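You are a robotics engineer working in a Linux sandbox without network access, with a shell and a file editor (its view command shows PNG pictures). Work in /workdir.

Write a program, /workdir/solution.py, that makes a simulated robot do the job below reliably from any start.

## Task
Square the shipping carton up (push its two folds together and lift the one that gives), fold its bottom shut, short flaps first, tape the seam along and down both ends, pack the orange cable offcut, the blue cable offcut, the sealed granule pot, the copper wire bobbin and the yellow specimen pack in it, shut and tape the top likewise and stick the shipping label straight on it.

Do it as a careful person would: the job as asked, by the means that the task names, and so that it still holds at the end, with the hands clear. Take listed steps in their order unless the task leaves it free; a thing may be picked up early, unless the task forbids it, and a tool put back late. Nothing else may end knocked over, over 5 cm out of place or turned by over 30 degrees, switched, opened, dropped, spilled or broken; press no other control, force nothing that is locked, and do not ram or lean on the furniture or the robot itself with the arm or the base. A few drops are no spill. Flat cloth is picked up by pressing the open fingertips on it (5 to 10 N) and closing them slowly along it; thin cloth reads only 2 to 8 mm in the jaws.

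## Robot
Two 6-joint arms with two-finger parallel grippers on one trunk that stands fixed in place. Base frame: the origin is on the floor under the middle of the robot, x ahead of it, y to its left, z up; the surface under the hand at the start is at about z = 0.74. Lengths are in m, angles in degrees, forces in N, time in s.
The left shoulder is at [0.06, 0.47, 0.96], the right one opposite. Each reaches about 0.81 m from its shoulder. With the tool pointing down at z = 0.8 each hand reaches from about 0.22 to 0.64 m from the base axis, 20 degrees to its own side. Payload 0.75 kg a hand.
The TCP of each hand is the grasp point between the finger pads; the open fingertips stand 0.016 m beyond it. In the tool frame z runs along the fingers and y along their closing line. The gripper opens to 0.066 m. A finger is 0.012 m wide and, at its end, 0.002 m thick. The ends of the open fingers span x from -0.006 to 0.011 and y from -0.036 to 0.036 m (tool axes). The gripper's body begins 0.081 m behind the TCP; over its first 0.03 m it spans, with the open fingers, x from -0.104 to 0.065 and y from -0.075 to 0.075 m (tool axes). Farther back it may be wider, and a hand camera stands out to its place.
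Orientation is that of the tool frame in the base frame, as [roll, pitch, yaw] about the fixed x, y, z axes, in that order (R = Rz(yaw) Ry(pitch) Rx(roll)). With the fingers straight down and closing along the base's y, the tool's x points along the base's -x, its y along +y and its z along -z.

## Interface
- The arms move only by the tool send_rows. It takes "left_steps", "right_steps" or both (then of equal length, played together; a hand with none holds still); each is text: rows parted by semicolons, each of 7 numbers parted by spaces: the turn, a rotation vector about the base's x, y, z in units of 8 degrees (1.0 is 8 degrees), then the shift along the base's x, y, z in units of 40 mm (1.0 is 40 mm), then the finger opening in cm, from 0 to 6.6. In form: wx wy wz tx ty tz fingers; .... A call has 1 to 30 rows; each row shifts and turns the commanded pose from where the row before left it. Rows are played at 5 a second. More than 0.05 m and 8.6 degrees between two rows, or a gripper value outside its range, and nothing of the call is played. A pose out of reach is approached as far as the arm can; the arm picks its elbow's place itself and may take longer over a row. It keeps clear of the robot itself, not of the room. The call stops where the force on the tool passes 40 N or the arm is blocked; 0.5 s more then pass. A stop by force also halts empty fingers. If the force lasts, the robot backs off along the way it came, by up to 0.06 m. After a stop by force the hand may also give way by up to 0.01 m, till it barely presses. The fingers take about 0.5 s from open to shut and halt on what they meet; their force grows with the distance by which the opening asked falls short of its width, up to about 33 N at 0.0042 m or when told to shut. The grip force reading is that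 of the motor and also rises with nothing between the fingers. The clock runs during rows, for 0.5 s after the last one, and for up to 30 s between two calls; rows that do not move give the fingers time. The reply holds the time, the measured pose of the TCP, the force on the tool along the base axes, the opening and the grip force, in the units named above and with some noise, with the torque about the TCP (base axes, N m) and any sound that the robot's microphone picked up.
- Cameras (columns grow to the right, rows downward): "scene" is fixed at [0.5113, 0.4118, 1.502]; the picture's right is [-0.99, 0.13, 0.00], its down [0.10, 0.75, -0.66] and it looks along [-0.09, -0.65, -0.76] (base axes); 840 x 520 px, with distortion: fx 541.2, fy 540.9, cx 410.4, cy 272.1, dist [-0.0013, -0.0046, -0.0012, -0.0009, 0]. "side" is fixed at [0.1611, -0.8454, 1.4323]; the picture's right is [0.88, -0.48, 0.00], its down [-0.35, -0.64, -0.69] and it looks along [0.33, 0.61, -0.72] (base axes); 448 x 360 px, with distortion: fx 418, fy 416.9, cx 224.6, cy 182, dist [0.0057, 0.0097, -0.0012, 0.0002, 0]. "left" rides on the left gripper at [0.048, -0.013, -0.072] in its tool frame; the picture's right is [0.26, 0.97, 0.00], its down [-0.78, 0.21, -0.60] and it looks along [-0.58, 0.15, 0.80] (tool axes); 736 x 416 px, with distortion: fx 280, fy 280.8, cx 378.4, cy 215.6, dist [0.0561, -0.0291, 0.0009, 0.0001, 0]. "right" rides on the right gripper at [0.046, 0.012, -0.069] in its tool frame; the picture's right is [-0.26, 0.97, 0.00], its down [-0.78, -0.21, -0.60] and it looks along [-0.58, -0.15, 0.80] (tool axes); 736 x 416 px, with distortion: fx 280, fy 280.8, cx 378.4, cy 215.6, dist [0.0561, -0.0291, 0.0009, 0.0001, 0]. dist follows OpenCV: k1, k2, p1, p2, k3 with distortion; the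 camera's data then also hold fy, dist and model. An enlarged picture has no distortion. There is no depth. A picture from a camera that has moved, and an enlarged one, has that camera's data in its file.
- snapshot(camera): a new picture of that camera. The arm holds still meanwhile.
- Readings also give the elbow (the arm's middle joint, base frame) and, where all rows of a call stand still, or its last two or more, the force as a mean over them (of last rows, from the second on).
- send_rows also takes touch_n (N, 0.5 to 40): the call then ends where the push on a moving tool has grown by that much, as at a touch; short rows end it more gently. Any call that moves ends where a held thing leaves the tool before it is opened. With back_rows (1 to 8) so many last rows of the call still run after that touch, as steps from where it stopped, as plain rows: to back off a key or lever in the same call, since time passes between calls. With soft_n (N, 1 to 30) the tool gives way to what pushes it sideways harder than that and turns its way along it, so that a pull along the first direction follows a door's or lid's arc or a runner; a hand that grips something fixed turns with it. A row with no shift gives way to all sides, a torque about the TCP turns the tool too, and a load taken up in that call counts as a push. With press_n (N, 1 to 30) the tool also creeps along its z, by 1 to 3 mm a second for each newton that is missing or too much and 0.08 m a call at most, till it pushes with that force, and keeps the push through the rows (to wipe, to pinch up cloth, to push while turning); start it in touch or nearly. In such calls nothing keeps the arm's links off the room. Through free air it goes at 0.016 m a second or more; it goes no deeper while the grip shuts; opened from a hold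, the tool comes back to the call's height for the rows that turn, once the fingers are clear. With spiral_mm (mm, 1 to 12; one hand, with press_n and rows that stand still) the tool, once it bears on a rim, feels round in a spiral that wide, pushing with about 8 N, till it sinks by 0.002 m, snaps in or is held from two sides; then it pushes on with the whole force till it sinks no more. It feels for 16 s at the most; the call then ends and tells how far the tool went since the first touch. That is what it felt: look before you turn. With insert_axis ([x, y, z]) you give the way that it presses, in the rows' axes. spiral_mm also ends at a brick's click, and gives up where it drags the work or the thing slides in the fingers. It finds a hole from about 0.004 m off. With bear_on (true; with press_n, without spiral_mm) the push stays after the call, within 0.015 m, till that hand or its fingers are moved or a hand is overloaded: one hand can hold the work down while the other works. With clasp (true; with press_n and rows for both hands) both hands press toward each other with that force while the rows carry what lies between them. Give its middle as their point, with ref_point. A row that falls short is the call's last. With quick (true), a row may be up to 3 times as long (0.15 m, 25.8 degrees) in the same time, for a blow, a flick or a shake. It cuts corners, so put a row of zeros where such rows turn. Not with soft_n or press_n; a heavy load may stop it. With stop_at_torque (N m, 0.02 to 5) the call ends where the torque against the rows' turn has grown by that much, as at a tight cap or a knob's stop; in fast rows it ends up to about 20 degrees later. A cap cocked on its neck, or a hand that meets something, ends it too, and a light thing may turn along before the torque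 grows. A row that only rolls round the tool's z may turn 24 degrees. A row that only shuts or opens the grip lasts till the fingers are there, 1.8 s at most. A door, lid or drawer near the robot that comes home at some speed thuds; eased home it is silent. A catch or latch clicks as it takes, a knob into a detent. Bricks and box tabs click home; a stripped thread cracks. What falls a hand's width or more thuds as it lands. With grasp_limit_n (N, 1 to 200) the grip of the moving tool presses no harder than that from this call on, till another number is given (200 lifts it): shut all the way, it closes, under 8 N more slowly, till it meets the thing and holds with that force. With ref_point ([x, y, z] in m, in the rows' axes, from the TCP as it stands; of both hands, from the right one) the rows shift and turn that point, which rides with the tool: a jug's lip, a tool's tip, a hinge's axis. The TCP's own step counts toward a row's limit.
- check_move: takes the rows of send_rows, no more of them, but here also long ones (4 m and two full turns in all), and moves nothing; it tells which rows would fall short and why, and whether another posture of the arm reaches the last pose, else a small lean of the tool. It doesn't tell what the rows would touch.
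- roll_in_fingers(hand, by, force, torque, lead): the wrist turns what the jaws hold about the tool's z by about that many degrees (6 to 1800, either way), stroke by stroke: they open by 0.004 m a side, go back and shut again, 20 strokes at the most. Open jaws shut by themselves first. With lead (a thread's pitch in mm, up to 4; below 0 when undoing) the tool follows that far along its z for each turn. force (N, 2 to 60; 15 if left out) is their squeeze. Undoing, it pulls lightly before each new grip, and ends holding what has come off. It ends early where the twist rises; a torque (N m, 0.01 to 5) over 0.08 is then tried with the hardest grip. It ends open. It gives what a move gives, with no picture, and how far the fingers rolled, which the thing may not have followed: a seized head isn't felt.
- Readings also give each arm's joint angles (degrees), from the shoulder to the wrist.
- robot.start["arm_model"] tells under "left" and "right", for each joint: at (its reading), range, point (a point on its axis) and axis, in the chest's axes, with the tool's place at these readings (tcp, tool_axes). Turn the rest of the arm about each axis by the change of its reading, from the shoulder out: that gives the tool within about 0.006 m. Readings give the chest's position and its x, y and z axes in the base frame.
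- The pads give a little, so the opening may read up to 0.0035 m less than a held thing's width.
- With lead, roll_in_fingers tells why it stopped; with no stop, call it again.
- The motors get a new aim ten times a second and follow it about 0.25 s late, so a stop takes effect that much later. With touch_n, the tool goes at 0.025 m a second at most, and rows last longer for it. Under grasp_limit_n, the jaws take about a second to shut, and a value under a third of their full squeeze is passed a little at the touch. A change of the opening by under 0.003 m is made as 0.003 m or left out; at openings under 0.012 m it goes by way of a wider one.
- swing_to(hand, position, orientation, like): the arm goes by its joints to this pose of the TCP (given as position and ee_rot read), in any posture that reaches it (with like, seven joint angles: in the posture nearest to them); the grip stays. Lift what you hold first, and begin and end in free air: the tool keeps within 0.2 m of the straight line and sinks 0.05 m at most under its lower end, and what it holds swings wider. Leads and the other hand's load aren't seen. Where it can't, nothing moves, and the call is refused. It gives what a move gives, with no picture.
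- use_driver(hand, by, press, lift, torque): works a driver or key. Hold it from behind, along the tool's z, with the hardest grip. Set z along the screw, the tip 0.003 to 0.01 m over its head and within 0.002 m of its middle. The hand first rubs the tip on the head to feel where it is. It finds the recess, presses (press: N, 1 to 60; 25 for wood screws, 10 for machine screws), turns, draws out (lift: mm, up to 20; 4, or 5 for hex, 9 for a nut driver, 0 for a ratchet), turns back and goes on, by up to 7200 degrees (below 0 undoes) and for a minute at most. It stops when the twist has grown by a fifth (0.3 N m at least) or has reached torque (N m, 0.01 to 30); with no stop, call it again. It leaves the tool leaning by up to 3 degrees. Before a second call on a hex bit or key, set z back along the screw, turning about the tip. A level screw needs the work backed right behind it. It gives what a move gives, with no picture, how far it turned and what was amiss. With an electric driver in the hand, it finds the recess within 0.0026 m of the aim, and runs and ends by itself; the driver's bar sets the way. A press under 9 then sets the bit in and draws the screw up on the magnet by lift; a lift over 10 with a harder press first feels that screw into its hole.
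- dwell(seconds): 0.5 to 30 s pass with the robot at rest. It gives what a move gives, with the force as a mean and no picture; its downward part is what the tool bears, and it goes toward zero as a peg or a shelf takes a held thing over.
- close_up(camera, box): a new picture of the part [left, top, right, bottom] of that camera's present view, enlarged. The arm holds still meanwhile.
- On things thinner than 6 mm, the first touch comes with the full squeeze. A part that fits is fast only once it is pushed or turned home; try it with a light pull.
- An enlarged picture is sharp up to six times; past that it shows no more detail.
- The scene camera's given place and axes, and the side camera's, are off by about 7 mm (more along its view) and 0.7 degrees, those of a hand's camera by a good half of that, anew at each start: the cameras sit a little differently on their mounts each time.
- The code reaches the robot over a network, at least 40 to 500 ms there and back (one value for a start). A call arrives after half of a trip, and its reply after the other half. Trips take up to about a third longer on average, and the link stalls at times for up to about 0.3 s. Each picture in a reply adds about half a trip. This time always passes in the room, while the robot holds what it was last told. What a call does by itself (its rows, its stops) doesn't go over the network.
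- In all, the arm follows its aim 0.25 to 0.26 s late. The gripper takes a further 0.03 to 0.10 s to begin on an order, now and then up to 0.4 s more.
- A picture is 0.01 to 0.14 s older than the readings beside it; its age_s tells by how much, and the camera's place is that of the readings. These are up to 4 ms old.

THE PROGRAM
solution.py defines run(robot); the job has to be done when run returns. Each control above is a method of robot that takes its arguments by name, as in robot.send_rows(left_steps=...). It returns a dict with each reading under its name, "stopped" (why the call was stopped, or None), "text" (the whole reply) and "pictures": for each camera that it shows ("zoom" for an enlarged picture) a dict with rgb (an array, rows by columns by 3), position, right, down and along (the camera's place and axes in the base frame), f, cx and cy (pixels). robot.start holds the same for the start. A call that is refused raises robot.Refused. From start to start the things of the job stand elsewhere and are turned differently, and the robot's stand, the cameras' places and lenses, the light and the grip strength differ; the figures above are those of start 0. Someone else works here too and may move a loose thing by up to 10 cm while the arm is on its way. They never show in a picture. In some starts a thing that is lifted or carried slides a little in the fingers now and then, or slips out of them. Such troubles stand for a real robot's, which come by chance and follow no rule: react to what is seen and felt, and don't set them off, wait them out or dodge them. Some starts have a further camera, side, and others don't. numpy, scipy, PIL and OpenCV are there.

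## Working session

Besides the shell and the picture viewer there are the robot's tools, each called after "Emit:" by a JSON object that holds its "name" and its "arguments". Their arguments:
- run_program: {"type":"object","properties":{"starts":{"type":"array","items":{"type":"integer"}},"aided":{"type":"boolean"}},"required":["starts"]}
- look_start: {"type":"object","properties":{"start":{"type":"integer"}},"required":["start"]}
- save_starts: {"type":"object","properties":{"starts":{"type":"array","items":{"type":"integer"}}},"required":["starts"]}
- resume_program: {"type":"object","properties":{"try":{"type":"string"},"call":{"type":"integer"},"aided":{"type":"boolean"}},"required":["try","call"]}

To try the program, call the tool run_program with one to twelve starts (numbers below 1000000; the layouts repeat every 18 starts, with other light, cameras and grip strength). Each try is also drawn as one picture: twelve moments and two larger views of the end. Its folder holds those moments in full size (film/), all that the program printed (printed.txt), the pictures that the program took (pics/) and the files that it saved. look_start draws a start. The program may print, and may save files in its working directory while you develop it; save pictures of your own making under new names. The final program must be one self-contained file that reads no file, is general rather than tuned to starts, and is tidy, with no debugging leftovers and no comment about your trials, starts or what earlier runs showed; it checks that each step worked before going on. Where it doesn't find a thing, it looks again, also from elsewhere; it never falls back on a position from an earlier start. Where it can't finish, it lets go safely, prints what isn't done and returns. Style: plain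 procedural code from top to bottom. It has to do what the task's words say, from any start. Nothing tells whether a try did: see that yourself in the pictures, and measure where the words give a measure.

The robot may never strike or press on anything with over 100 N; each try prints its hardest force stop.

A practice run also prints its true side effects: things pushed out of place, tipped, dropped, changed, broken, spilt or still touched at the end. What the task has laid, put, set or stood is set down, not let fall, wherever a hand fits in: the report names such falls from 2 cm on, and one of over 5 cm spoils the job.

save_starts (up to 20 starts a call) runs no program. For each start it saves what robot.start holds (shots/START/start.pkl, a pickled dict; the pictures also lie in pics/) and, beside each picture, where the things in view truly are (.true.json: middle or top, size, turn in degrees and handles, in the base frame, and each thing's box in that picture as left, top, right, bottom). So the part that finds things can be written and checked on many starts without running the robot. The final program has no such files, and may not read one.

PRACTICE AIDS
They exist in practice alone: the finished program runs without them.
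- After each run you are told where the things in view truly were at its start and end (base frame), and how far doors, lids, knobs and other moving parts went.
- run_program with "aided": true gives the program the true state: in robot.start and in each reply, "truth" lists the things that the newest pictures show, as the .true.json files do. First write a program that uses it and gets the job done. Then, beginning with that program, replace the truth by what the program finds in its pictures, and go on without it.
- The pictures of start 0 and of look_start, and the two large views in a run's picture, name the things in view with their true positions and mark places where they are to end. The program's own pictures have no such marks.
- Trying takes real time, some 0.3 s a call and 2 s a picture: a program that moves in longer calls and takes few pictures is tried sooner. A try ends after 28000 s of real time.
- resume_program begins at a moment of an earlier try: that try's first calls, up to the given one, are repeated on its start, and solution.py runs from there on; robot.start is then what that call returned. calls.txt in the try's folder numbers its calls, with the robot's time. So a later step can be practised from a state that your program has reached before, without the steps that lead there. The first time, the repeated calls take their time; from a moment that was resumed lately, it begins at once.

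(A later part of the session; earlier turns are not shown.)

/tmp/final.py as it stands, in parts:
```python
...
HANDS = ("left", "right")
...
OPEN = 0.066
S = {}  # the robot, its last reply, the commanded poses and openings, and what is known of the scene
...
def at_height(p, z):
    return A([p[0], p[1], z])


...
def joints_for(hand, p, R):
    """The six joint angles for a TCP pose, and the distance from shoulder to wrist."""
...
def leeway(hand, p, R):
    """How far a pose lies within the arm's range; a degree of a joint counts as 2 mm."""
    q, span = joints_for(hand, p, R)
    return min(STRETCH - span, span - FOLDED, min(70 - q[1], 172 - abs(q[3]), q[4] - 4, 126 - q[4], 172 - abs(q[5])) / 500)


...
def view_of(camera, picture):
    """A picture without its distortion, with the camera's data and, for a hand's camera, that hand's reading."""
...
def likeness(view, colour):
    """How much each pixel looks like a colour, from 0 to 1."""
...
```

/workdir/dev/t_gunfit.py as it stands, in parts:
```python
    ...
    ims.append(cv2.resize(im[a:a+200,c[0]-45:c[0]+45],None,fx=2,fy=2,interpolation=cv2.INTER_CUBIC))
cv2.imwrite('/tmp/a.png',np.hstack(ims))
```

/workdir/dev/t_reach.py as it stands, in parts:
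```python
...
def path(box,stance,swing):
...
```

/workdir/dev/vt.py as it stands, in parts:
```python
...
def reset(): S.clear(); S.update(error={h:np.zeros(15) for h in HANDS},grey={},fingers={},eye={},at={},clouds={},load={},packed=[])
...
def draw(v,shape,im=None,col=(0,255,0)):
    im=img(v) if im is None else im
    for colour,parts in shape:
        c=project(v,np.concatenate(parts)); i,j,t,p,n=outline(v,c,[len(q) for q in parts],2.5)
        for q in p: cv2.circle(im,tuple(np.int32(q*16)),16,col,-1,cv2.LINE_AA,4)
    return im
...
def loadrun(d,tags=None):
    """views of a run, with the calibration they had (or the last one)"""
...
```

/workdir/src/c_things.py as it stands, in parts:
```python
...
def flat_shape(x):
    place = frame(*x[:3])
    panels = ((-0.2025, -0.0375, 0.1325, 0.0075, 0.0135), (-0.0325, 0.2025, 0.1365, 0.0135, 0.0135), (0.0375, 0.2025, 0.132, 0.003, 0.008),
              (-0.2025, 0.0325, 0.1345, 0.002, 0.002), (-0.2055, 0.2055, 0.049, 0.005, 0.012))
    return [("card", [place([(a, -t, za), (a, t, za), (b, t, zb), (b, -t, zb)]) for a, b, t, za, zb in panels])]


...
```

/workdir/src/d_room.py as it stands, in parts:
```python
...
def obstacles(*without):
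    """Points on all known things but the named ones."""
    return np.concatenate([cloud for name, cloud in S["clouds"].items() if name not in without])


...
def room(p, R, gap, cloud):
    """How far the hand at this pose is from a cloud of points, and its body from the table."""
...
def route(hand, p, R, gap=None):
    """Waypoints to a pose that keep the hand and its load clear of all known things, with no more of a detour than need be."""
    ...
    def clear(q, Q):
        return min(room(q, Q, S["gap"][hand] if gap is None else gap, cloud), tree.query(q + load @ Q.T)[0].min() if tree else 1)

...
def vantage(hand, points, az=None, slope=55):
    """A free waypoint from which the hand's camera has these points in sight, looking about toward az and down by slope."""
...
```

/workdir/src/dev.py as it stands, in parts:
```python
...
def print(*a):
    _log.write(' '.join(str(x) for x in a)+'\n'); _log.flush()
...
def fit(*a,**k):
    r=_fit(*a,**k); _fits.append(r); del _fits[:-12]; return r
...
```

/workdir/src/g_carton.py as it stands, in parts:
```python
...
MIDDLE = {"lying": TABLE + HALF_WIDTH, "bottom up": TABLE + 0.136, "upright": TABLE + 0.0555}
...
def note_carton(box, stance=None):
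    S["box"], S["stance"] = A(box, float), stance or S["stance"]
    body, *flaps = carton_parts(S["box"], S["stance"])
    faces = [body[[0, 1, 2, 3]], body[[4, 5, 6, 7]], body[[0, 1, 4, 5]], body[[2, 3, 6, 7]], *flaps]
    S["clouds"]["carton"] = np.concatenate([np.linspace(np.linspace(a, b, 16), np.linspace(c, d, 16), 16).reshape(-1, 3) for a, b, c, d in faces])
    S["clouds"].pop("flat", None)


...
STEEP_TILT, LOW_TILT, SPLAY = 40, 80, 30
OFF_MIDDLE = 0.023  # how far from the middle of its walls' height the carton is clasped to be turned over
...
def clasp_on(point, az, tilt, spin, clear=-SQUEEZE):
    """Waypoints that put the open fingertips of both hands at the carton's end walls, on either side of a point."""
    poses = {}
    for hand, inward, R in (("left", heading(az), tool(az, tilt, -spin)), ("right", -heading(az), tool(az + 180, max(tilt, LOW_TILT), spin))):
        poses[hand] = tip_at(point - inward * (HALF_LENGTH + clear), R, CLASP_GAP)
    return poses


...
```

```bash
cd /workdir; cat runs/093_start66/log.txt | cut -c1-170; tail -8 runs/093_start66/trace.txt | cut -c1-170; echo; sed -n '/MARK pics/,$p' runs/093_start58/log.txt | cut -c1-170;  tail -7 runs/093_start58/trace.txt | cut -c1-200; echo; sed -n '/MARK pics/,$p' runs/093_start65/log.txt | cut -c1-170;  tail -7 runs/093_start65/trace.txt | cut -c1-200
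```

```text
  searched label
  edge 0.206 leaflet None
MARK survey call 50 t= 103.2
  [61] take left orange cab True tilt 0 gap 27.0
  set left 376 426 1 True
MARK cleared call 73 t= 145.8
goal [  0.34  -0.22 -90.  ]
FAILED opened 79 the flat carton was not found
68 t138 let_go:913<set_down:955<move_item:968 l(374 428 806) e(0 1 -1) F(-1 1 -5) g44.0
69 t141 travel:747<look_from:780<check_items:1038 l(274 96 1099) e(4 -4 -5) F(-5 10 -8) g66.0
71 t143 travel:747<look_from:780<check_items:1038 l(273 239 1109) e(3 -1 5) F(6 -6 6) g66.0
74 t148 travel:747<look_from:780<see_flat:1127 r(269 -226 1132) e(0 -1 1) F(-4 -6 -6) g66.0
76 t151 travel:747<look_from:780<see_flat:1127 r(216 -289 1087) e(-2 2 2) F(4 6 5) g66.0
78 t154 travel:747<look_from:780<see_flat:1127 r(322 -155 1023) e(-1 -1 -6) F(-8 -7 -5) g66.0
81 t156 travel:747<clear_hands:1827 l(270 301 1066) e(0 2 2) F(6 -5 4) g66.0
82 t159 travel:747<clear_hands:1827 r(273 -548 1072) e(3 1 8) F(-7 3 -4) g66.0

MARK pics call 253 t= 668.5
  BOX 270 bottom up 393 -220 -89 -2 86 85 89 89 322/373
   T  C(302 -220 876) yaw-89 W=89 bb=90 fb=90 lb=90 rb=90
  STOP 271 travel ['carry:1158'] left: row 9 (row 9: joint 5 at its end; short by 0.004 m and 0.0 degrees)
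  STOP 272 travel ['carry:1158'] right: row 5 (row 5: joint 5 at its end; short by 0.009 m and 0.0 degrees)
FAILED upright 272 the hands could not get to the carton's ends
266 t690 carry:1171<slide_to:1361<stand_upright:1375 l(396 -96 865) e(6 7 -11) F(-10 18 1) g42.0 r(392 -341 881) e(2 -3 5) F(7 -8 -6) g41.8
267 t692 carry:1176<slide_to:1361<stand_upright:1375 l(391 -73 871) e(1 -1 -5) F(10 -13 -3) g42.0 r(390 -367 883) e(1 1 7) F(-6 2 4) g41.8
268 t698 travel:747<sees_carton:1112<see_carton:1121 l(346 0 1041) e(2 -3 7) F(2 -3 -2) g66.0 r(372 -421 1063) e(3 -2 0) F(8 1 4) g65.8
271 t703 travel:747<carry:1158<stand_upright:1377 l(275 111 1272) e(0 0 0) F(1 -1 4) g42.0 r(377 -416 1194) e(3 0 1) F(-7 1 -7) g41.8 STOP left hand out of reach, approached as far as the arm can: row
272 t705 travel:747<carry:1158<stand_upright:1377 l(292 79 1189) e(2 0 -6) F(2 -2 5) g42.0 r(376 -415 1219) e(0 0 0) F(-8 -1 -10) g41.8 STOP right hand out of reach, approached as far as the arm can: 
274 t710 travel:747<clear_hands:1827 l(268 302 1064) e(-2 1 0) F(6 -5 4) g66.0
275 t713 travel:747<clear_hands:1827 r(269 -551 1065) e(-1 -1 1) F(5 -2 4) g65.8

MARK pics call 218 t= 607.2
  BOX 237 bottom up 344 -280 -88 -3 87 87 89 89 297/340
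   T  C(259 -281 876) yaw-88 W=88 bb=90 fb=90 lb=90 rb=90
  STOP 238 travel ['carry:1158'] left: row 12 (row 12: the arm is stretched; short by 0.009 m and 0.0 degrees)
  STOP 239 travel ['carry:1158'] left: row 8 (row 8: joint 5 at its end; short by 0.019 m and 0.0 degrees)
FAILED upright 239 the hands could not get to the carton's ends
233 t637 carry:1171<slide_to:1361<stand_upright:1375 l(354 -156 860) e(9 7 -16) F(-11 23 0) g42.0 r(347 -400 884) e(2 -2 8) F(6 -12 -6) g41.9
234 t639 carry:1176<slide_to:1361<stand_upright:1375 l(346 -134 868) e(1 -2 -8) F(9 -14 -2) g42.0 r(344 -427 885) e(0 1 10) F(-5 4 3) g41.9
235 t646 travel:747<sees_carton:1112<see_carton:1121 l(299 -52 1028) e(2 -4 7) F(1 -1 -2) g65.9 r(319 -518 1108) e(3 -1 1) F(8 -4 5) g65.8
238 t652 travel:747<carry:1158<stand_upright:1377 l(248 56 1214) e(0 0 0) F(-2 3 -3) g42.0 r(326 -489 1107) e(-1 0 -2) F(-3 2 -2) g41.9 STOP left hand out of reach, approached as far as the arm can: r
239 t656 travel:747<carry:1158<stand_upright:1377 l(199 161 1284) e(0 0 0) F(6 -9 14) g42.0 r(332 -459 994) e(-2 0 -2) F(1 -1 4) g41.9 STOP left hand out of reach, approached as far as the arm can: ro
241 t659 travel:747<clear_hands:1827 l(267 313 1073) e(-3 12 9) F(3 -3 5) g65.9
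242 t662 travel:747<clear_hands:1827 r(268 -549 1061) e(-2 1 -3) F(6 -3 5) g65.8
```

```bash
cd /workdir; cat dev/t_plan2.py | head -30; cat > dev/t_route.py <<'E'
exec(open('dev/vt.py').read())
def state(run,stage):
    for k,v in pickle.load(open(glob.glob('runs/'+run+'/state2.pkl')[0],'rb')).items():
        if v['stage']==stage: S.clear(); S.update(v); return
def f3(v,k=1000): return ' '.join('%d'%round(x*k) for x in v)
def showroute(h,way):
    cloud=obstacles()
    for p,R,g in way[::2]: q,sp=joints_for(h,p,R); print('   ',f3(p),'q',f3(q,1),'span %.3f'%sp,'lee %d'%(leeway(h,p,R)*1e3),'room %d'%(room(p,R,g or OPEN,cloud)*1e3))
if __name__=='__main__':
  for run,box in(('093_start58',[.393,-.22,-89,-2,86,85,89,89]),('093_start65',[.344,-.28,-88,-3,87,87,89,89])):
    state(run,'pics'); note_carton(box)
    for h in HANDS: S['aim'][h]=vantage(h, S["clouds"]["carton"], {"left": -75, "right": 80}[h], 50)[:2]
    goal=clasp_on(at_height(box,MIDDLE['bottom up']-OFF_MIDDLE),box[2],LOW_TILT,180,0.022)
    for h in HANDS: print(run,h,'goal lee',leeway(h,*goal[h][:2]),'room',room(*goal[h],obstacles()),joints_for(h,*goal[h][:2])[0]); showroute(h,route(h,*goal[h]))
E
python3 dev/t_route.py
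```

```text
exec(open('/workdir/dev/vt.py').read())
def state(k,stage='survey'):
    for d in sorted(glob.glob('/workdir/runs/*_start*'))[::-1]:
        if int(d.split('start')[1])%18==k and os.path.exists(d+'/state2.pkl'):
            for v in pickle.load(open(d+'/state2.pkl','rb')).values():
                if v.get('stage')==stage:
                    S.clear(); S.update(v); S['clouds']['platform']=filled(PLATFORM,0.02); return d
if __name__=='__main__':
  for k in map(int,sys.argv[1:]):
    if not state(k): continue
    t=time.time(); flat=squaring_place(); cloud=obstacles('flat',*ITEMS); point=at_height(tube_of(flat),LYING_CLASP)
    poses=[*at_folds(flat,0.015,TABLE+0.02).items(),*clasp_on(point,flat[2],90,90,0.025).items(),*clasp_on(at_height(point,FLIP_HEIGHT),flat[2],90,180).items()]
    o=[]
    for n in (GUN,'label','platform','leaflet'):
        if n in S['clouds']:
            along, across, up = ((S['clouds'][n] - at_height(flat, TABLE)) @ rot(Z, flat[2])).T
            o.append('%s %d'%(n[:4],1e3*np.max([np.abs(across) - 0.137, along - FOLD, 0.7 * (-FOLD - np.minimum(up, 0.13) - along)], 0).min()))
    print(k,flat,'edge %.2f'%S['edge'],*o,'| lee',' '.join('%d'%(leeway(h,p,R)*1e3) for h,(p,R,_) in poses),'| room',' '.join('%d'%(room(*p,cloud)*1e3) for h,p in poses),'%.1fs'%(time.time()-t))
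093_start58 left goal lee 0.04249282470817664 room 0.017242583811006837 [ -45.47   48.75   89.14 -121.35   52.59  -35.55]
    347 -14 1032 q -58 33 48 -5 83 17 span 0.574 lee 23 room 100
    330 15 1097 q -58 27 45 -5 92 17 span 0.579 lee 18 room 100
    327 22 1130 q -55 26 41 -12 96 9 span 0.585 lee 12 room 100
    337 9 1130 q -50 27 43 -25 91 -5 span 0.583 lee 14 room 100
    348 -5 1130 q -46 28 47 -38 84 -21 span 0.576 lee 21 room 100
    359 -18 1130 q -44 27 54 -50 76 -37 span 0.564 lee 34 room 100
    369 -32 1130 q -42 26 63 -62 66 -53 span 0.546 lee 51 room 100
    380 -45 1130 q -43 24 71 -74 55 -69 span 0.526 lee 71 room 100
    390 -59 1130 q -45 23 77 -86 43 -87 span 0.509 lee 77 room 100
    390 -59 1052 q -45 28 83 -96 46 -71 span 0.490 lee 83 room 92
    390 -59 973 q -44 35 88 -106 50 -56 span 0.476 lee 69 room 30
    390 -59 895 q -45 44 89 -116 52 -42 span 0.471 lee 51 room 17
    390 -59 856 q -45 49 89 -121 53 -36 span 0.471 lee 42 room 17
093_start58 right goal lee 0.06531294221550053 room 0.014812827821237662 [-17.64  37.34 117.67  68.98  88.6   23.6 ]
    373 -421 1105 q 5 -9 91 6 96 -74 span 0.463 lee 60 room 100
    373 -421 1157 q 5 -7 79 6 106 -73 span 0.503 lee 39 room 100
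    373 -421 1209 q 5 -2 63 7 117 -72 span 0.545 lee 17 room 100
    375 -417 1209 q 2 0 61 14 119 -56 span 0.549 lee 13 room 100
    377 -413 1209 q -1 1 61 22 121 -40 span 0.550 lee 10 room 100
    380 -409 1209 q -4 3 61 30 121 -24 span 0.548 lee 9 room 100
    382 -405 1209 q -7 3 63 37 121 -8 span 0.544 lee 9 room 100
    384 -401 1209 q -10 4 66 45 120 9 span 0.537 lee 12 room 100
    387 -397 1209 q -12 3 70 52 118 25 span 0.527 lee 15 room 100
    389 -393 1209 q -14 3 75 59 116 40 span 0.514 lee 19 room 100
    391 -389 1209 q -16 2 81 65 114 55 span 0.497 lee 24 room 100
    394 -385 1209 q -17 1 87 72 111 69 span 0.478 lee 30 room 100
    396 -381 1209 q -18 -1 94 78 108 83 span 0.455 lee 36 room 100
    396 -381 1131 q -18 1 107 76 103 68 span 0.405 lee 45 room 100
    396 -381 1052 q -18 8 116 73 99 54 span 0.369 lee 54 room 97
    396 -381 974 q -18 18 120 71 94 40 span 0.351 lee 63 room 30
    396 -381 895 q -18 30 120 70 90 28 span 0.354 lee 71 room 17
    396 -381 856 q -18 37 118 69 89 24 span 0.363 lee 65 room 14
093_start65 left goal lee 0.039550007807175915 room 0.01673602277506174 [ -55.31   50.22   85.75 -131.79   45.5   -31.75]
    283 1 1096 q -63 24 51 -3 89 11 span 0.569 lee 28 room 100
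    288 -8 1116 q -61 26 45 -10 92 5 span 0.580 lee 17 room 100
    296 -27 1116 q -56 27 47 -25 85 -8 span 0.577 lee 21 room 100
    305 -45 1116 q -52 27 52 -38 77 -22 span 0.569 lee 29 room 100
    313 -63 1116 q -50 27 58 -52 68 -36 span 0.556 lee 42 room 100
    321 -82 1116 q -50 27 65 -65 58 -51 span 0.539 lee 58 room 100
    330 -100 1116 q -52 26 72 -77 46 -67 span 0.523 lee 74 room 100
    338 -119 1116 q -55 25 75 -88 32 -86 span 0.514 lee 56 room 100
    338 -119 1041 q -54 31 81 -101 37 -70 span 0.498 lee 66 room 85
    338 -119 967 q -54 38 84 -113 41 -54 span 0.487 lee 64 room 27
    338 -119 893 q -55 46 86 -125 44 -39 span 0.482 lee 48 room 17
    338 -119 856 q -55 50 86 -132 46 -32 span 0.482 lee 39 room 16
093_start65 right goal lee 0.06760948128356026 room 0.014418462623882779 [-29.49  36.12 121.18  57.18  92.2   19.22]
    316 -518 1150 q -15 -16 90 6 107 -93 span 0.468 lee 38 room 100
    316 -518 1203 q -15 -12 75 7 117 -92 span 0.513 lee 17 room 100
    319 -511 1203 q -18 -10 74 13 120 -77 span 0.517 lee 12 room 100
    322 -504 1203 q -20 -8 73 20 122 -62 span 0.519 lee 7 room 100
    325 -497 1203 q -22 -7 74 26 124 -46 span 0.518 lee 4 room 100
    328 -490 1203 q -24 -6 74 33 125 -30 span 0.516 lee 2 room 100
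    331 -483 1203 q -25 -4 76 40 125 -13 span 0.512 lee 1 room 100
    334 -476 1203 q -27 -4 78 46 125 3 span 0.505 lee 1 room 100
    337 -469 1203 q -28 -3 81 52 125 19 span 0.496 lee 2 room 100
    340 -462 1203 q -29 -3 85 58 124 34 span 0.485 lee 4 room 100
    343 -455 1203 q -29 -3 89 64 123 49 span 0.472 lee 6 room 100
    347 -448 1203 q -29 -3 93 70 121 64 span 0.456 lee 9 room 100
    350 -441 1203 q -29 -3 98 76 120 78 span 0.440 lee 12 room 100
    350 -441 1126 q -30 -1 112 70 114 63 span 0.386 lee 24 room 100
    350 -441 1049 q -31 5 121 66 107 49 span 0.349 lee 37 room 95
    350 -441 972 q -31 15 125 62 100 35 span 0.332 lee 51 room 28
    350 -441 894 q -30 29 124 59 94 24 span 0.337 lee 63 room 17
    350 -441 856 q -29 36 121 57 92 19 span 0.348 lee 67 room 14
```

```bash
cd /workdir; python3 - <<'E'
import pickle
s=pickle.load(open('shots/3/start.pkl','rb')) if __import__('os').path.exists('shots/3/start.pkl') else None
print([(j['range']) for j in s['arm_model']['right']['joints']] if s else None) if s and 'joints' in s['arm_model']['right'] else print(s and s['arm_model']['right'])
E
cat > dev/t_flat.py <<'E'
exec(open('dev/t_route.py').read().split("if __name__")[0])
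V=loadrun('093_start66',['see_flat','survey']); fing=dict(S['fingers']); state('093_start66','cleared'); print(S['at']['flat'],S['error'])
ims=[]
for v in V[-3:]:
    x,_,agree=fit([v],flat_shape,S['at']['flat'],(0.03,0.03,10),(36, 24, 16, 10, 6, 4, 3)); print(v['tag'],x,agree)
    ims.append(np.hstack([draw(v,flat_shape(x)),np.uint8(likeness(v,'card')*255)[...,None].repeat(3,2)]))
cv2.imwrite('/tmp/a.png',np.vstack(ims))
E
python3 dev/t_flat.py
```

```text
{'at': [60.73, 18.2, 0.0, 67.14, 0.04, 95.39, 60.53], 'range': [[-175.0, 175.0], [-104.0, 70.0], [0.0, 0.0], [2.0, 178.0], [-175.0, 175.0], [-105.0, 126.0], [-175.0, 175.0]], 'point': [[0.06, -0.47, -0.048], [0.06, -0.47, 0.0], [0.06, -0.47, 0.0], [0.1335, -0.3389, 0.2664], [0.2309, -0.165, 0.2826], [0.2797, -0.0781, 0.2908], [0.279, -0.0792, 0.186]], 'axis': [[0.0, 0.0, 1.0], [-0.8723, 0.489, 0.0], [0.0, 0.0, 0.0], [-0.8723, 0.489, 0.0], [0.4873, 0.8694, 0.0812], [-0.8723, 0.4889, 0.0006], [-0.0068, -0.0109, -0.9999]], 'slides': [False, False, False, False, False, False, False], 'tcp': [0.2784, -0.0803, 0.091], 'tool_axes': [[-1.0, -0.0027, 0.0061], [-0.0027, 0.9999, -0.0109], [-0.006, -0.0109, -0.9999]]}
[  0.43  -0.16 -80.51] {'left': array([-0.22,  0.07,  0.62, -0.31, -3.32,  1.78, -0.  , -0.  ,  0.  , -0.  , -0.  ,  0.  , -0.04,  0.06,  0.02]), 'right': array([-0.24, -0.19, -0.12, -0.17,  1.13,  2.17,  0.  ,  0.  ,  0.  ,  0.  , -0.  ,  0.  , -0.59,  0.04,  0.07])}
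see_flat [  0.42  -0.15 -80.13] [[ 25 126]]
see_flat [  0.43  -0.16 -80.77] [[ 62 160]]
see_flat [  0.43  -0.16 -80.05] [[ 51 136]]
```

View /tmp/a.png

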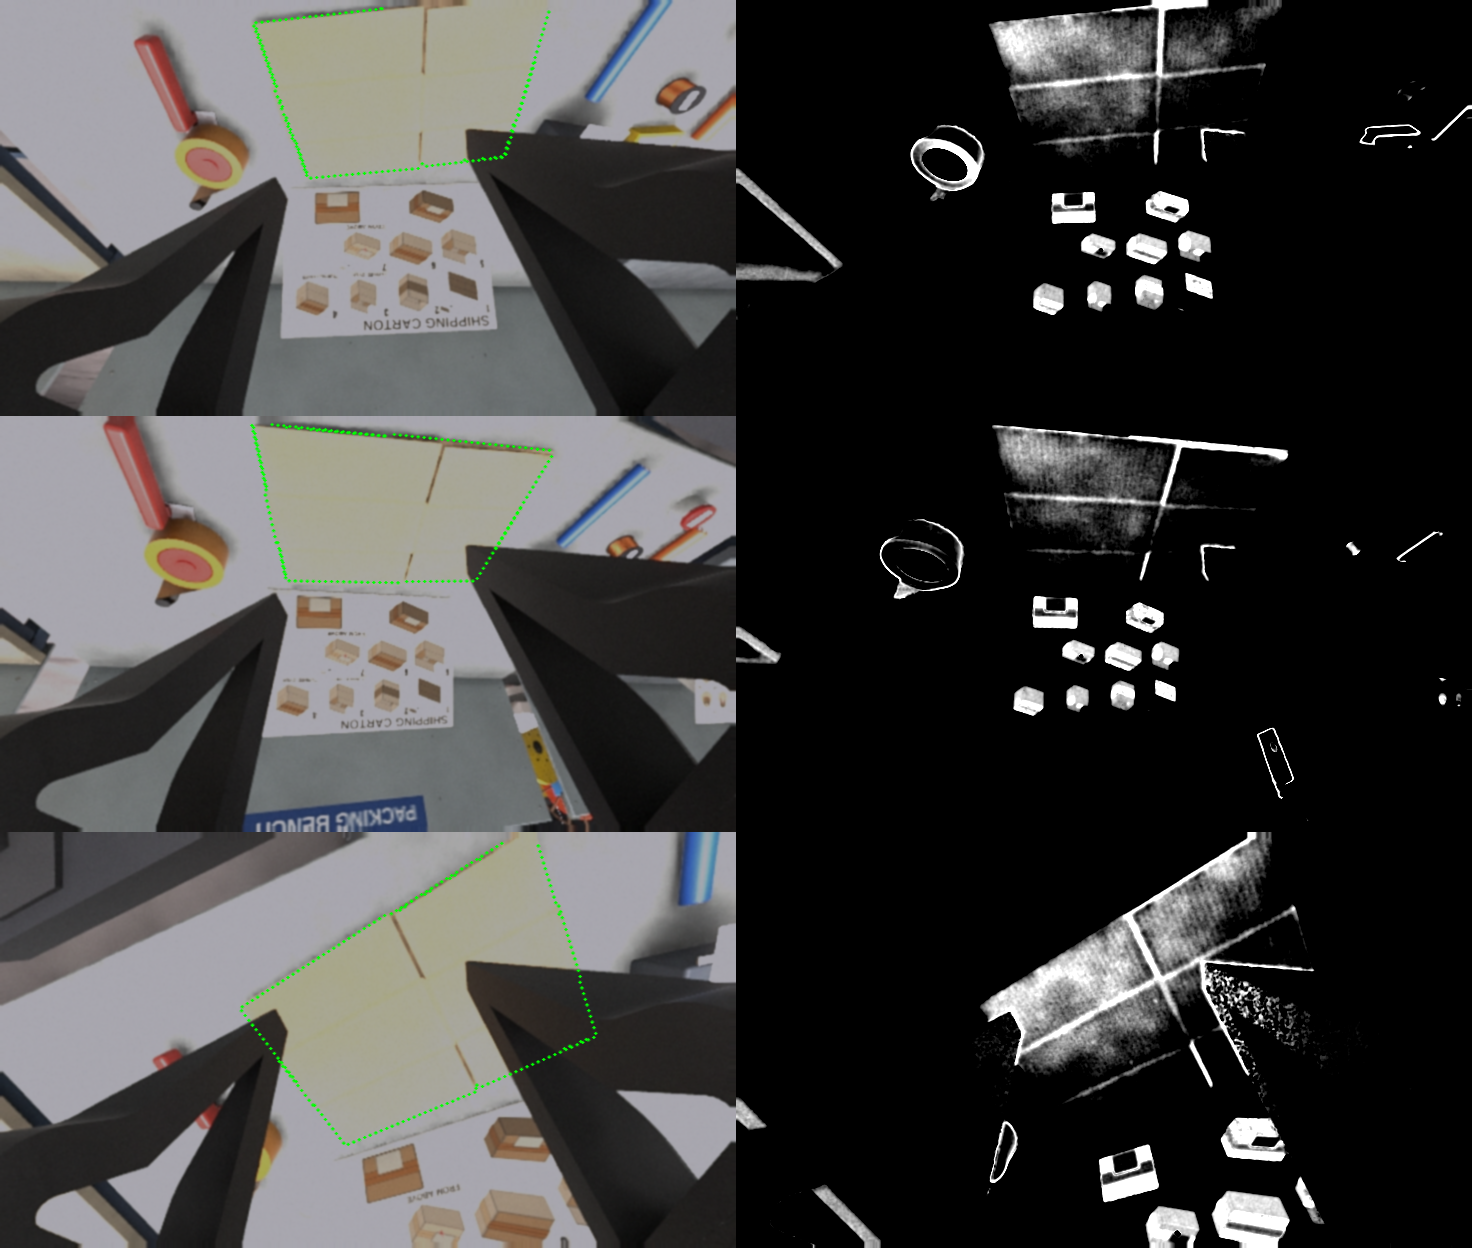

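```bash
cd /workdir; python3 - <<'E'
import glob,pickle,numpy as np,cv2,os
np.set_printoptions(precision=0,suppress=True,linewidth=200)
for d in sorted(glob.glob('runs/093*')+glob.glob('runs/089*')):
    L=pickle.load(open(d+'/looks.pkl','rb')); g=L[-1]['grey']
    o=[]
    for h in('left','right'):
        fs=sorted(glob.glob(d+f'/pics/0[0-5]*_{h}.png'))[1:7]
        o.append([round(float((cv2.imread(f).min(2)>=250).mean()),2) for f in fs])
    print(d[5:],g['left'],g['right'],o)
fs=sorted(glob.glob('runs/093_start66/pics/*t.png'))
ims=[cv2.resize(cv2.imread(f),None,fx=.5,fy=.5,interpolation=cv2.INTER_AREA) for f in fs[2:18]]
cv2.imwrite('/tmp/a.png',np.vstack([np.hstack(ims[i:i+4]) for i in range(0,16,4)]))
E
ls shots | wc -l
```

```text
089_start10 [167. 168. 160.] [172. 178. 174.] [[0.0, 0.0, 0.0, 0.0, 0.0, 0.0], [0.0, 0.0, 0.0, 0.0, 0.0, 0.0]]
089_start11 [162. 164. 152.] [150. 155. 147.] [[0.0, 0.02, 0.01, 0.0, 0.0, 0.0], [0.0, 0.0, 0.01, 0.0, 0.0, 0.0]]
089_start12 [166. 172. 166.] [184. 189. 184.] [[0.0, 0.0, 0.0, 0.0, 0.0, 0.0], [0.0, 0.0, 0.01, 0.0, 0.0, 0.0]]
089_start14 [163. 161. 149.] [157. 157. 150.] [[0.0, 0.0, 0.0, 0.0, 0.0, 0.0], [0.0, 0.01, 0.0, 0.0, 0.0, 0.0]]
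089_start15 [195. 194. 176.] [169. 172. 166.] [[0.0, 0.01, 0.0, 0.0, 0.0, 0.0], [0.0, 0.0, 0.0, 0.0, 0.0, 0.0]]
089_start16 [162. 170. 165.] [155. 161. 153.] [[0.0, 0.0, 0.0, 0.0, 0.0, 0.0], [0.0, 0.0, 0.0, 0.0, 0.0, 0.0]]
089_start17 [150. 154. 149.] [158. 157. 149.] [[0.0, 0.0, 0.0, 0.0, 0.0, 0.0], [0.0, 0.0, 0.0, 0.0, 0.0, 0.0]]
089_start3 [204. 186. 167.] [200. 205. 198.] [[0.0, 0.0, 0.0, 0.0, 0.0, 0.0], [0.0, 0.05, 0.0, 0.0, 0.0, 0.0]]
089_start4 [171. 160. 146.] [137. 140. 137.] [[0.0, 0.0, 0.0, 0.01, 0.0, 0.0], [0.0, 0.0, 0.0, 0.0, 0.0, 0.0]]
089_start6 [185. 182. 170.] [193. 200. 197.] [[0.0, 0.0, 0.0, 0.01, 0.0, 0.0], [0.0, 0.0, 0.0, 0.0, 0.0, 0.0]]
089_start7 [190. 192. 184.] [191. 190. 181.] [[0.01, 0.01, 0.0, 0.01, 0.0, 0.0], [0.0, 0.0, 0.01, 0.0, 0.0, 0.0]]
089_start9 [179. 176. 161.] [105. 102.  92.] [[0.01, 0.0, 0.01, 0.01, 0.0, 0.0], [0.0, 0.0, 0.0, 0.0, 0.0, 0.0]]
093_start54 [152. 155. 148.] [132. 135. 128.] [[0.0, 0.0, 0.0, 0.01, 0.0, 0.0], [0.0, 0.0, 0.01, 0.0, 0.0, 0.0]]
093_start57 [171. 169. 164.] [166. 174. 174.] [[0.0, 0.0, 0.0, 0.02, 0.0, 0.0], [0.0, 0.0, 0.0, 0.0, 0.0, 0.0]]
093_start58 [147. 152. 149.] [152. 158. 153.] [[0.0, 0.0, 0.0, 0.0, 0.0, 0.0], [0.0, 0.0, 0.0, 0.0, 0.0, 0.0]]
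093_start60 [133. 132. 118.] [149. 145. 129.] [[0.0, 0.0, 0.0, 0.0, 0.0, 0.0], [0.0, 0.0, 0.0, 0.0, 0.0, 0.0]]
093_start63 [167. 167. 165.] [154. 151. 148.] [[0.01, 0.02, 0.01, 0.01, 0.0, 0.0], [0.0, 0.0, 0.01, 0.0, 0.0, 0.0]]
093_start64 [168. 179. 181.] [177. 190. 191.] [[0.02, 0.04, 0.0, 0.02, 0.0, 0.0], [0.0, 0.0, 0.01, 0.0, 0.0, 0.0]]
093_start65 [184. 176. 166.] [178. 173. 164.] [[0.02, 0.01, 0.0, 0.02, 0.0, 0.0], [0.0, 0.0, 0.01, 0.0, 0.0, 0.0]]
093_start66 [189. 181. 167.] [242. 244. 233.] [[0.02, 0.05, 0.0, 0.0, 0.0, 0.01], [0.06, 0.25, 0.13, 0.04, 0.21, 0.11]]
093_start67 [205. 206. 197.] [163. 164. 156.] [[0.03, 0.03, 0.02, 0.03, 0.01, 0.0], [0.0, 0.0, 0.01, 0.0, 0.0, 0.0]]
093_start69 [155. 152. 138.] [189. 186. 162.] [[0.0, 0.0, 0.0, 0.0, 0.0, 0.0], [0.0, 0.0, 0.0, 0.0, 0.0, 0.0]]
093_start70 [162. 166. 153.] [154. 155. 145.] [[0.0, 0.02, 0.0, 0.01, 0.0, 0.01], [0.0, 0.0, 0.0, 0.0, 0.0, 0.0]]
093_start71 [170. 160. 146.] [163. 163. 153.] [[0.0, 0.0, 0.0, 0.0, 0.0, 0.0], [0.0, 0.0, 0.0, 0.0, 0.0, 0.0]]
18
```

View /tmp/a.png

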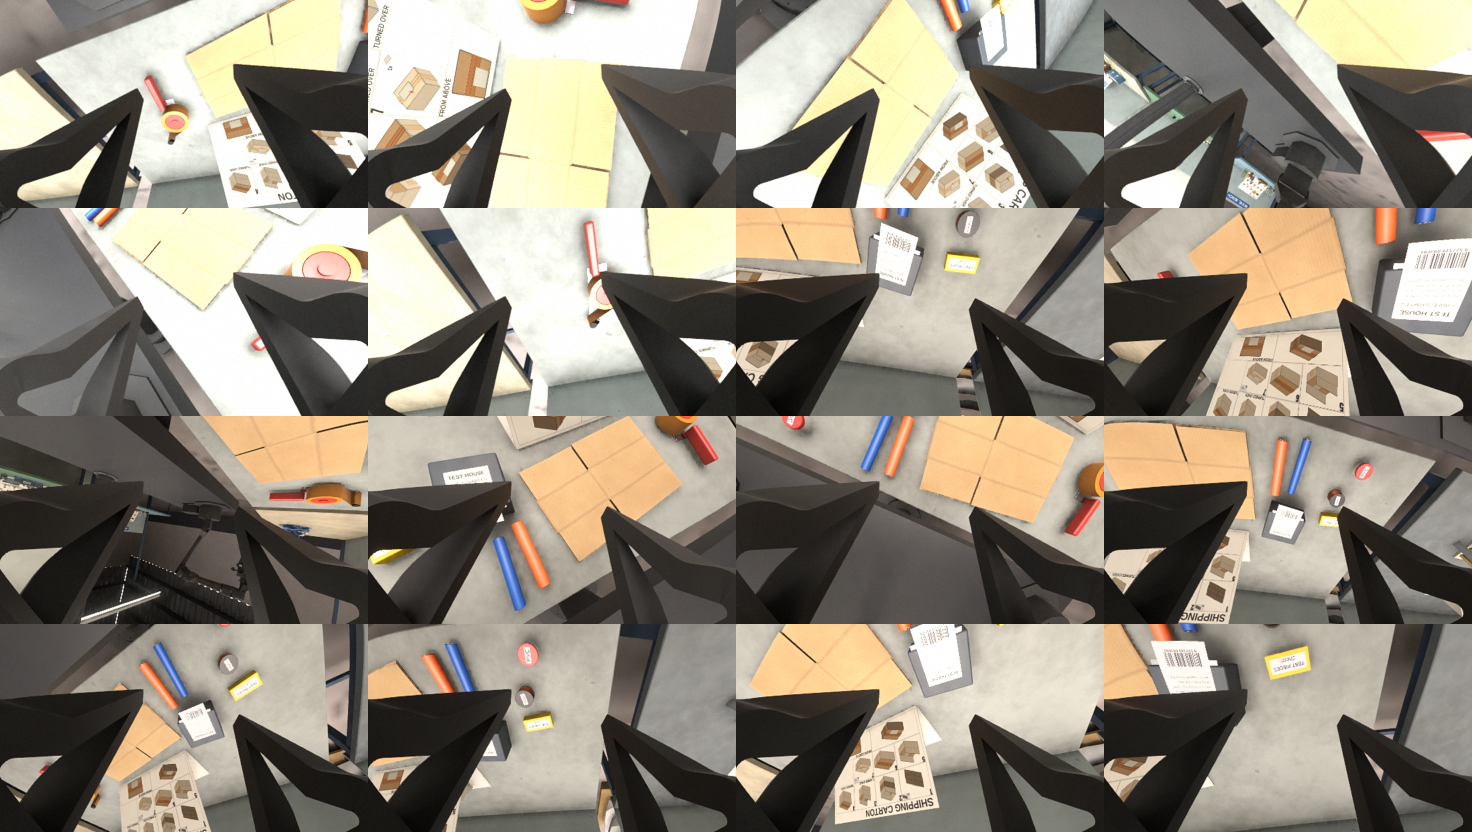

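Emit:
{"name": "save_starts", "arguments": {"starts": [1000,1001,1002,1003,1004,1005,1006,1007,1008,1009,1010,1011,1012,1013,1014,1015,1016,1017,1018,1019]}}

```text
shots/1000: start.pkl, pics/000_scene.true.json, pics/000_right.true.json, pics/000_left.true.json, pics/000_side.true.json
shots/1001: start.pkl, pics/000_scene.true.json, pics/000_right.true.json, pics/000_left.true.json, pics/000_side.true.json
shots/1002: start.pkl, pics/000_scene.true.json, pics/000_right.true.json, pics/000_left.true.json, pics/000_side.true.json
shots/1003: start.pkl, pics/000_scene.true.json, pics/000_right.true.json, pics/000_left.true.json, pics/000_side.true.json
shots/1004: start.pkl, pics/000_scene.true.json, pics/000_right.true.json, pics/000_left.true.json, pics/000_side.true.json
shots/1005: start.pkl, pics/000_scene.true.json, pics/000_right.true.json, pics/000_left.true.json, pics/000_side.true.json
shots/1006: start.pkl, pics/000_scene.true.json, pics/000_right.true.json, pics/000_left.true.json, pics/000_side.true.json
shots/1007: start.pkl, pics/000_scene.true.json, pics/000_right.true.json, pics/000_left.true.json, pics/000_side.true.json
shots/1008: start.pkl, pics/000_scene.true.json, pics/000_right.true.json, pics/000_left.true.json, pics/000_side.true.json
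shots/1009: start.pkl, pics/000_scene.true.json, pics/000_right.true.json, pics/000_left.true.json, pics/000_side.true.json
shots/1010: start.pkl, pics/000_scene.true.json, pics/000_right.true.json, pics/000_left.true.json, pics/000_side.true.json
shots/1011: start.pkl, pics/000_scene.true.json, pics/000_right.true.json, pics/000_left.true.json, pics/000_side.true.json
shots/1012: start.pkl, pics/000_scene.true.json, pics/000_right.true.json, pics/000_left.true.json, pics/000_side.true.json
shots/1013: start.pkl, pics/000_scene.true.json, pics/000_right.true.json, pics/000_left.true.json, pics/000_side.true.json
shots/1014: start.pkl, pics/000_scene.true.json, pics/000_right.true.json, pics/000_left.true.json, pics/000_side.true.json
shots/1015: start.pkl, pics/000_scene.true.json, pics/000_right.true.json, pics/000_left.true.json, pics/000_side.true.json
shots/1016: start.pkl, pics/000_scene.true.json, pics/000_right.true.json, pics/000_left.true.json, pics/000_side.true.json
shots/1017: start.pkl, pics/000_scene.true.json, pics/000_right.true.json, pics/000_left.true.json, pics/000_side.true.json
shots/1018: start.pkl, pics/000_scene.true.json, pics/000_right.true.json, pics/000_left.true.json, pics/000_side.true.json
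shots/1019: start.pkl, pics/000_scene.true.json, pics/000_right.true.json, pics/000_left.true.json, pics/000_side.true.json
```

Emit:
{"name": "save_starts", "arguments": {"starts": [1020,1021,1022,1023,1024,1025,1026,1027,1028,1029,1030,1031,1032,1033,1034,1035,1036,1037,1038,1039]}}

```text
shots/1020: start.pkl, pics/000_scene.true.json, pics/000_right.true.json, pics/000_left.true.json, pics/000_side.true.json
shots/1021: start.pkl, pics/000_scene.true.json, pics/000_right.true.json, pics/000_left.true.json, pics/000_side.true.json
shots/1022: start.pkl, pics/000_scene.true.json, pics/000_right.true.json, pics/000_left.true.json, pics/000_side.true.json
shots/1023: start.pkl, pics/000_scene.true.json, pics/000_right.true.json, pics/000_left.true.json, pics/000_side.true.json
shots/1024: start.pkl, pics/000_scene.true.json, pics/000_right.true.json, pics/000_left.true.json, pics/000_side.true.json
shots/1025: start.pkl, pics/000_scene.true.json, pics/000_right.true.json, pics/000_left.true.json, pics/000_side.true.json
shots/1026: start.pkl, pics/000_scene.true.json, pics/000_right.true.json, pics/000_left.true.json, pics/000_side.true.json
shots/1027: start.pkl, pics/000_scene.true.json, pics/000_right.true.json, pics/000_left.true.json, pics/000_side.true.json
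shots/1028: start.pkl, pics/000_scene.true.json, pics/000_right.true.json, pics/000_left.true.json, pics/000_side.true.json
shots/1029: start.pkl, pics/000_scene.true.json, pics/000_right.true.json, pics/000_left.true.json, pics/000_side.true.json
shots/1030: start.pkl, pics/000_scene.true.json, pics/000_right.true.json, pics/000_left.true.json, pics/000_side.true.json
shots/1031: start.pkl, pics/000_scene.true.json, pics/000_right.true.json, pics/000_left.true.json, pics/000_side.true.json
shots/1032: start.pkl, pics/000_scene.true.json, pics/000_right.true.json, pics/000_left.true.json, pics/000_side.true.json
shots/1033: start.pkl, pics/000_scene.true.json, pics/000_right.true.json, pics/000_left.true.json, pics/000_side.true.json
shots/1034: start.pkl, pics/000_scene.true.json, pics/000_right.true.json, pics/000_left.true.json, pics/000_side.true.json
shots/1035: start.pkl, pics/000_scene.true.json, pics/000_right.true.json, pics/000_left.true.json, pics/000_side.true.json
shots/1036: start.pkl, pics/000_scene.true.json, pics/000_right.true.json, pics/000_left.true.json, pics/000_side.true.json
shots/1037: start.pkl, pics/000_scene.true.json, pics/000_right.true.json, pics/000_left.true.json, pics/000_side.true.json
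shots/1038: start.pkl, pics/000_scene.true.json, pics/000_right.true.json, pics/000_left.true.json, pics/000_side.true.json
shots/1039: start.pkl, pics/000_scene.true.json, pics/000_right.true.json, pics/000_left.true.json, pics/000_side.true.json
```

Emit:
{"name": "save_starts", "arguments": {"starts": [1040,1041,1042,1043,1044,1045,1046,1047,1048,1049,1050,1051,1052,1053,1054,1055,1056,1057,1058,1059]}}

```text
shots/1040: start.pkl, pics/000_scene.true.json, pics/000_right.true.json, pics/000_left.true.json, pics/000_side.true.json
shots/1041: start.pkl, pics/000_scene.true.json, pics/000_right.true.json, pics/000_left.true.json, pics/000_side.true.json
shots/1042: start.pkl, pics/000_scene.true.json, pics/000_right.true.json, pics/000_left.true.json, pics/000_side.true.json
shots/1043: start.pkl, pics/000_scene.true.json, pics/000_right.true.json, pics/000_left.true.json, pics/000_side.true.json
shots/1044: start.pkl, pics/000_scene.true.json, pics/000_right.true.json, pics/000_left.true.json, pics/000_side.true.json
shots/1045: start.pkl, pics/000_scene.true.json, pics/000_right.true.json, pics/000_left.true.json, pics/000_side.true.json
shots/1046: start.pkl, pics/000_scene.true.json, pics/000_right.true.json, pics/000_left.true.json, pics/000_side.true.json
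shots/1047: start.pkl, pics/000_scene.true.json, pics/000_right.true.json, pics/000_left.true.json, pics/000_side.true.json
shots/1048: start.pkl, pics/000_scene.true.json, pics/000_right.true.json, pics/000_left.true.json, pics/000_side.true.json
shots/1049: start.pkl, pics/000_scene.true.json, pics/000_right.true.json, pics/000_left.true.json, pics/000_side.true.json
shots/1050: start.pkl, pics/000_scene.true.json, pics/000_right.true.json, pics/000_left.true.json, pics/000_side.true.json
shots/1051: start.pkl, pics/000_scene.true.json, pics/000_right.true.json, pics/000_left.true.json, pics/000_side.true.json
shots/1052: start.pkl, pics/000_scene.true.json, pics/000_right.true.json, pics/000_left.true.json, pics/000_side.true.json
shots/1053: start.pkl, pics/000_scene.true.json, pics/000_right.true.json, pics/000_left.true.json, pics/000_side.true.json
shots/1054: start.pkl, pics/000_scene.true.json, pics/000_right.true.json, pics/000_left.true.json, pics/000_side.true.json
shots/1055: start.pkl, pics/000_scene.true.json, pics/000_right.true.json, pics/000_left.true.json, pics/000_side.true.json
shots/1056: start.pkl, pics/000_scene.true.json, pics/000_right.true.json, pics/000_left.true.json, pics/000_side.true.json
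shots/1057: start.pkl, pics/000_scene.true.json, pics/000_right.true.json, pics/000_left.true.json, pics/000_side.true.json
shots/1058: start.pkl, pics/000_scene.true.json, pics/000_right.true.json, pics/000_left.true.json, pics/000_side.true.json
shots/1059: start.pkl, pics/000_scene.true.json, pics/000_right.true.json, pics/000_left.true.json, pics/000_side.true.json
```

```bash
cd /workdir; cat > dev/t_expo.py <<'E'
exec(open('dev/vt.py').read())
G={}
for d in sorted(glob.glob('shots/*'),key=lambda d:int(d[6:])):
    s=pickle.load(open(d+'/start.pkl','rb')); reset(); S['reply']=s
    for h in HANDS:
        try: view_of(h,s['pictures'][h]); G[int(d[6:]),h]=S['grey'][h]
        except Exception as e: print(d,h,e)
for h in HANDS:
    o=sorted((int(g.mean()),k) for (k,hh),g in G.items() if hh==h and np.isfinite(g).all()); print(h,[a for a,_ in o]); print(o[:4],o[-6:])
    print('cast',np.percentile([np.log(g[[0,2]]/g[1]) for (k,hh),g in G.items() if hh==h and np.isfinite(g).all()],[0,50,100],axis=0).T)
E
python3 dev/t_expo.py 2>&1 | tail
```

```text
left [135, 135, 136, 136, 137, 138, 139, 140, 141, 141, 142, 142, 144, 144, 146, 146, 148, 148, 148, 149, 150, 151, 151, 151, 152, 153, 153, 153, 153, 154, 154, 155, 155, 156, 157, 157, 158, 159, 159, 160, 160, 161, 162, 162, 163, 164, 164, 164, 165, 165, 166, 167, 167, 167, 171, 171, 171, 172, 173, 173, 174, 176, 177, 177, 177, 180, 180, 184, 185, 187, 188, 189, 192, 193, 193, 194, 196, 197]
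[(135, 1014), (135, 1026), (136, 2), (136, 1022)] [(192, 7), (193, 1006), (193, 1048), (194, 15), (196, 3), (197, 1044)]
cast [[-0.13 -0.01  0.1 ]
 [-0.14 -0.06  0.01]]
right [97, 124, 126, 130, 130, 132, 133, 137, 139, 139, 139, 142, 142, 142, 143, 143, 144, 144, 145, 145, 146, 147, 147, 147, 147, 148, 149, 150, 150, 151, 151, 152, 152, 153, 153, 154, 155, 155, 155, 155, 155, 156, 157, 160, 160, 160, 163, 163, 163, 164, 168, 168, 168, 168, 168, 169, 170, 171, 171, 172, 174, 176, 178, 178, 181, 181, 181, 181, 182, 185, 187, 187, 188, 196, 206, 208, 213, 217]
[(97, 9), (124, 1035), (126, 4), (130, 1001)] [(188, 1024), (196, 1054), (206, 1004), (208, 1018), (213, 1039), (217, 3)]
cast [[-0.11 -0.01  0.06]
 [-0.12 -0.05  0.01]]
```

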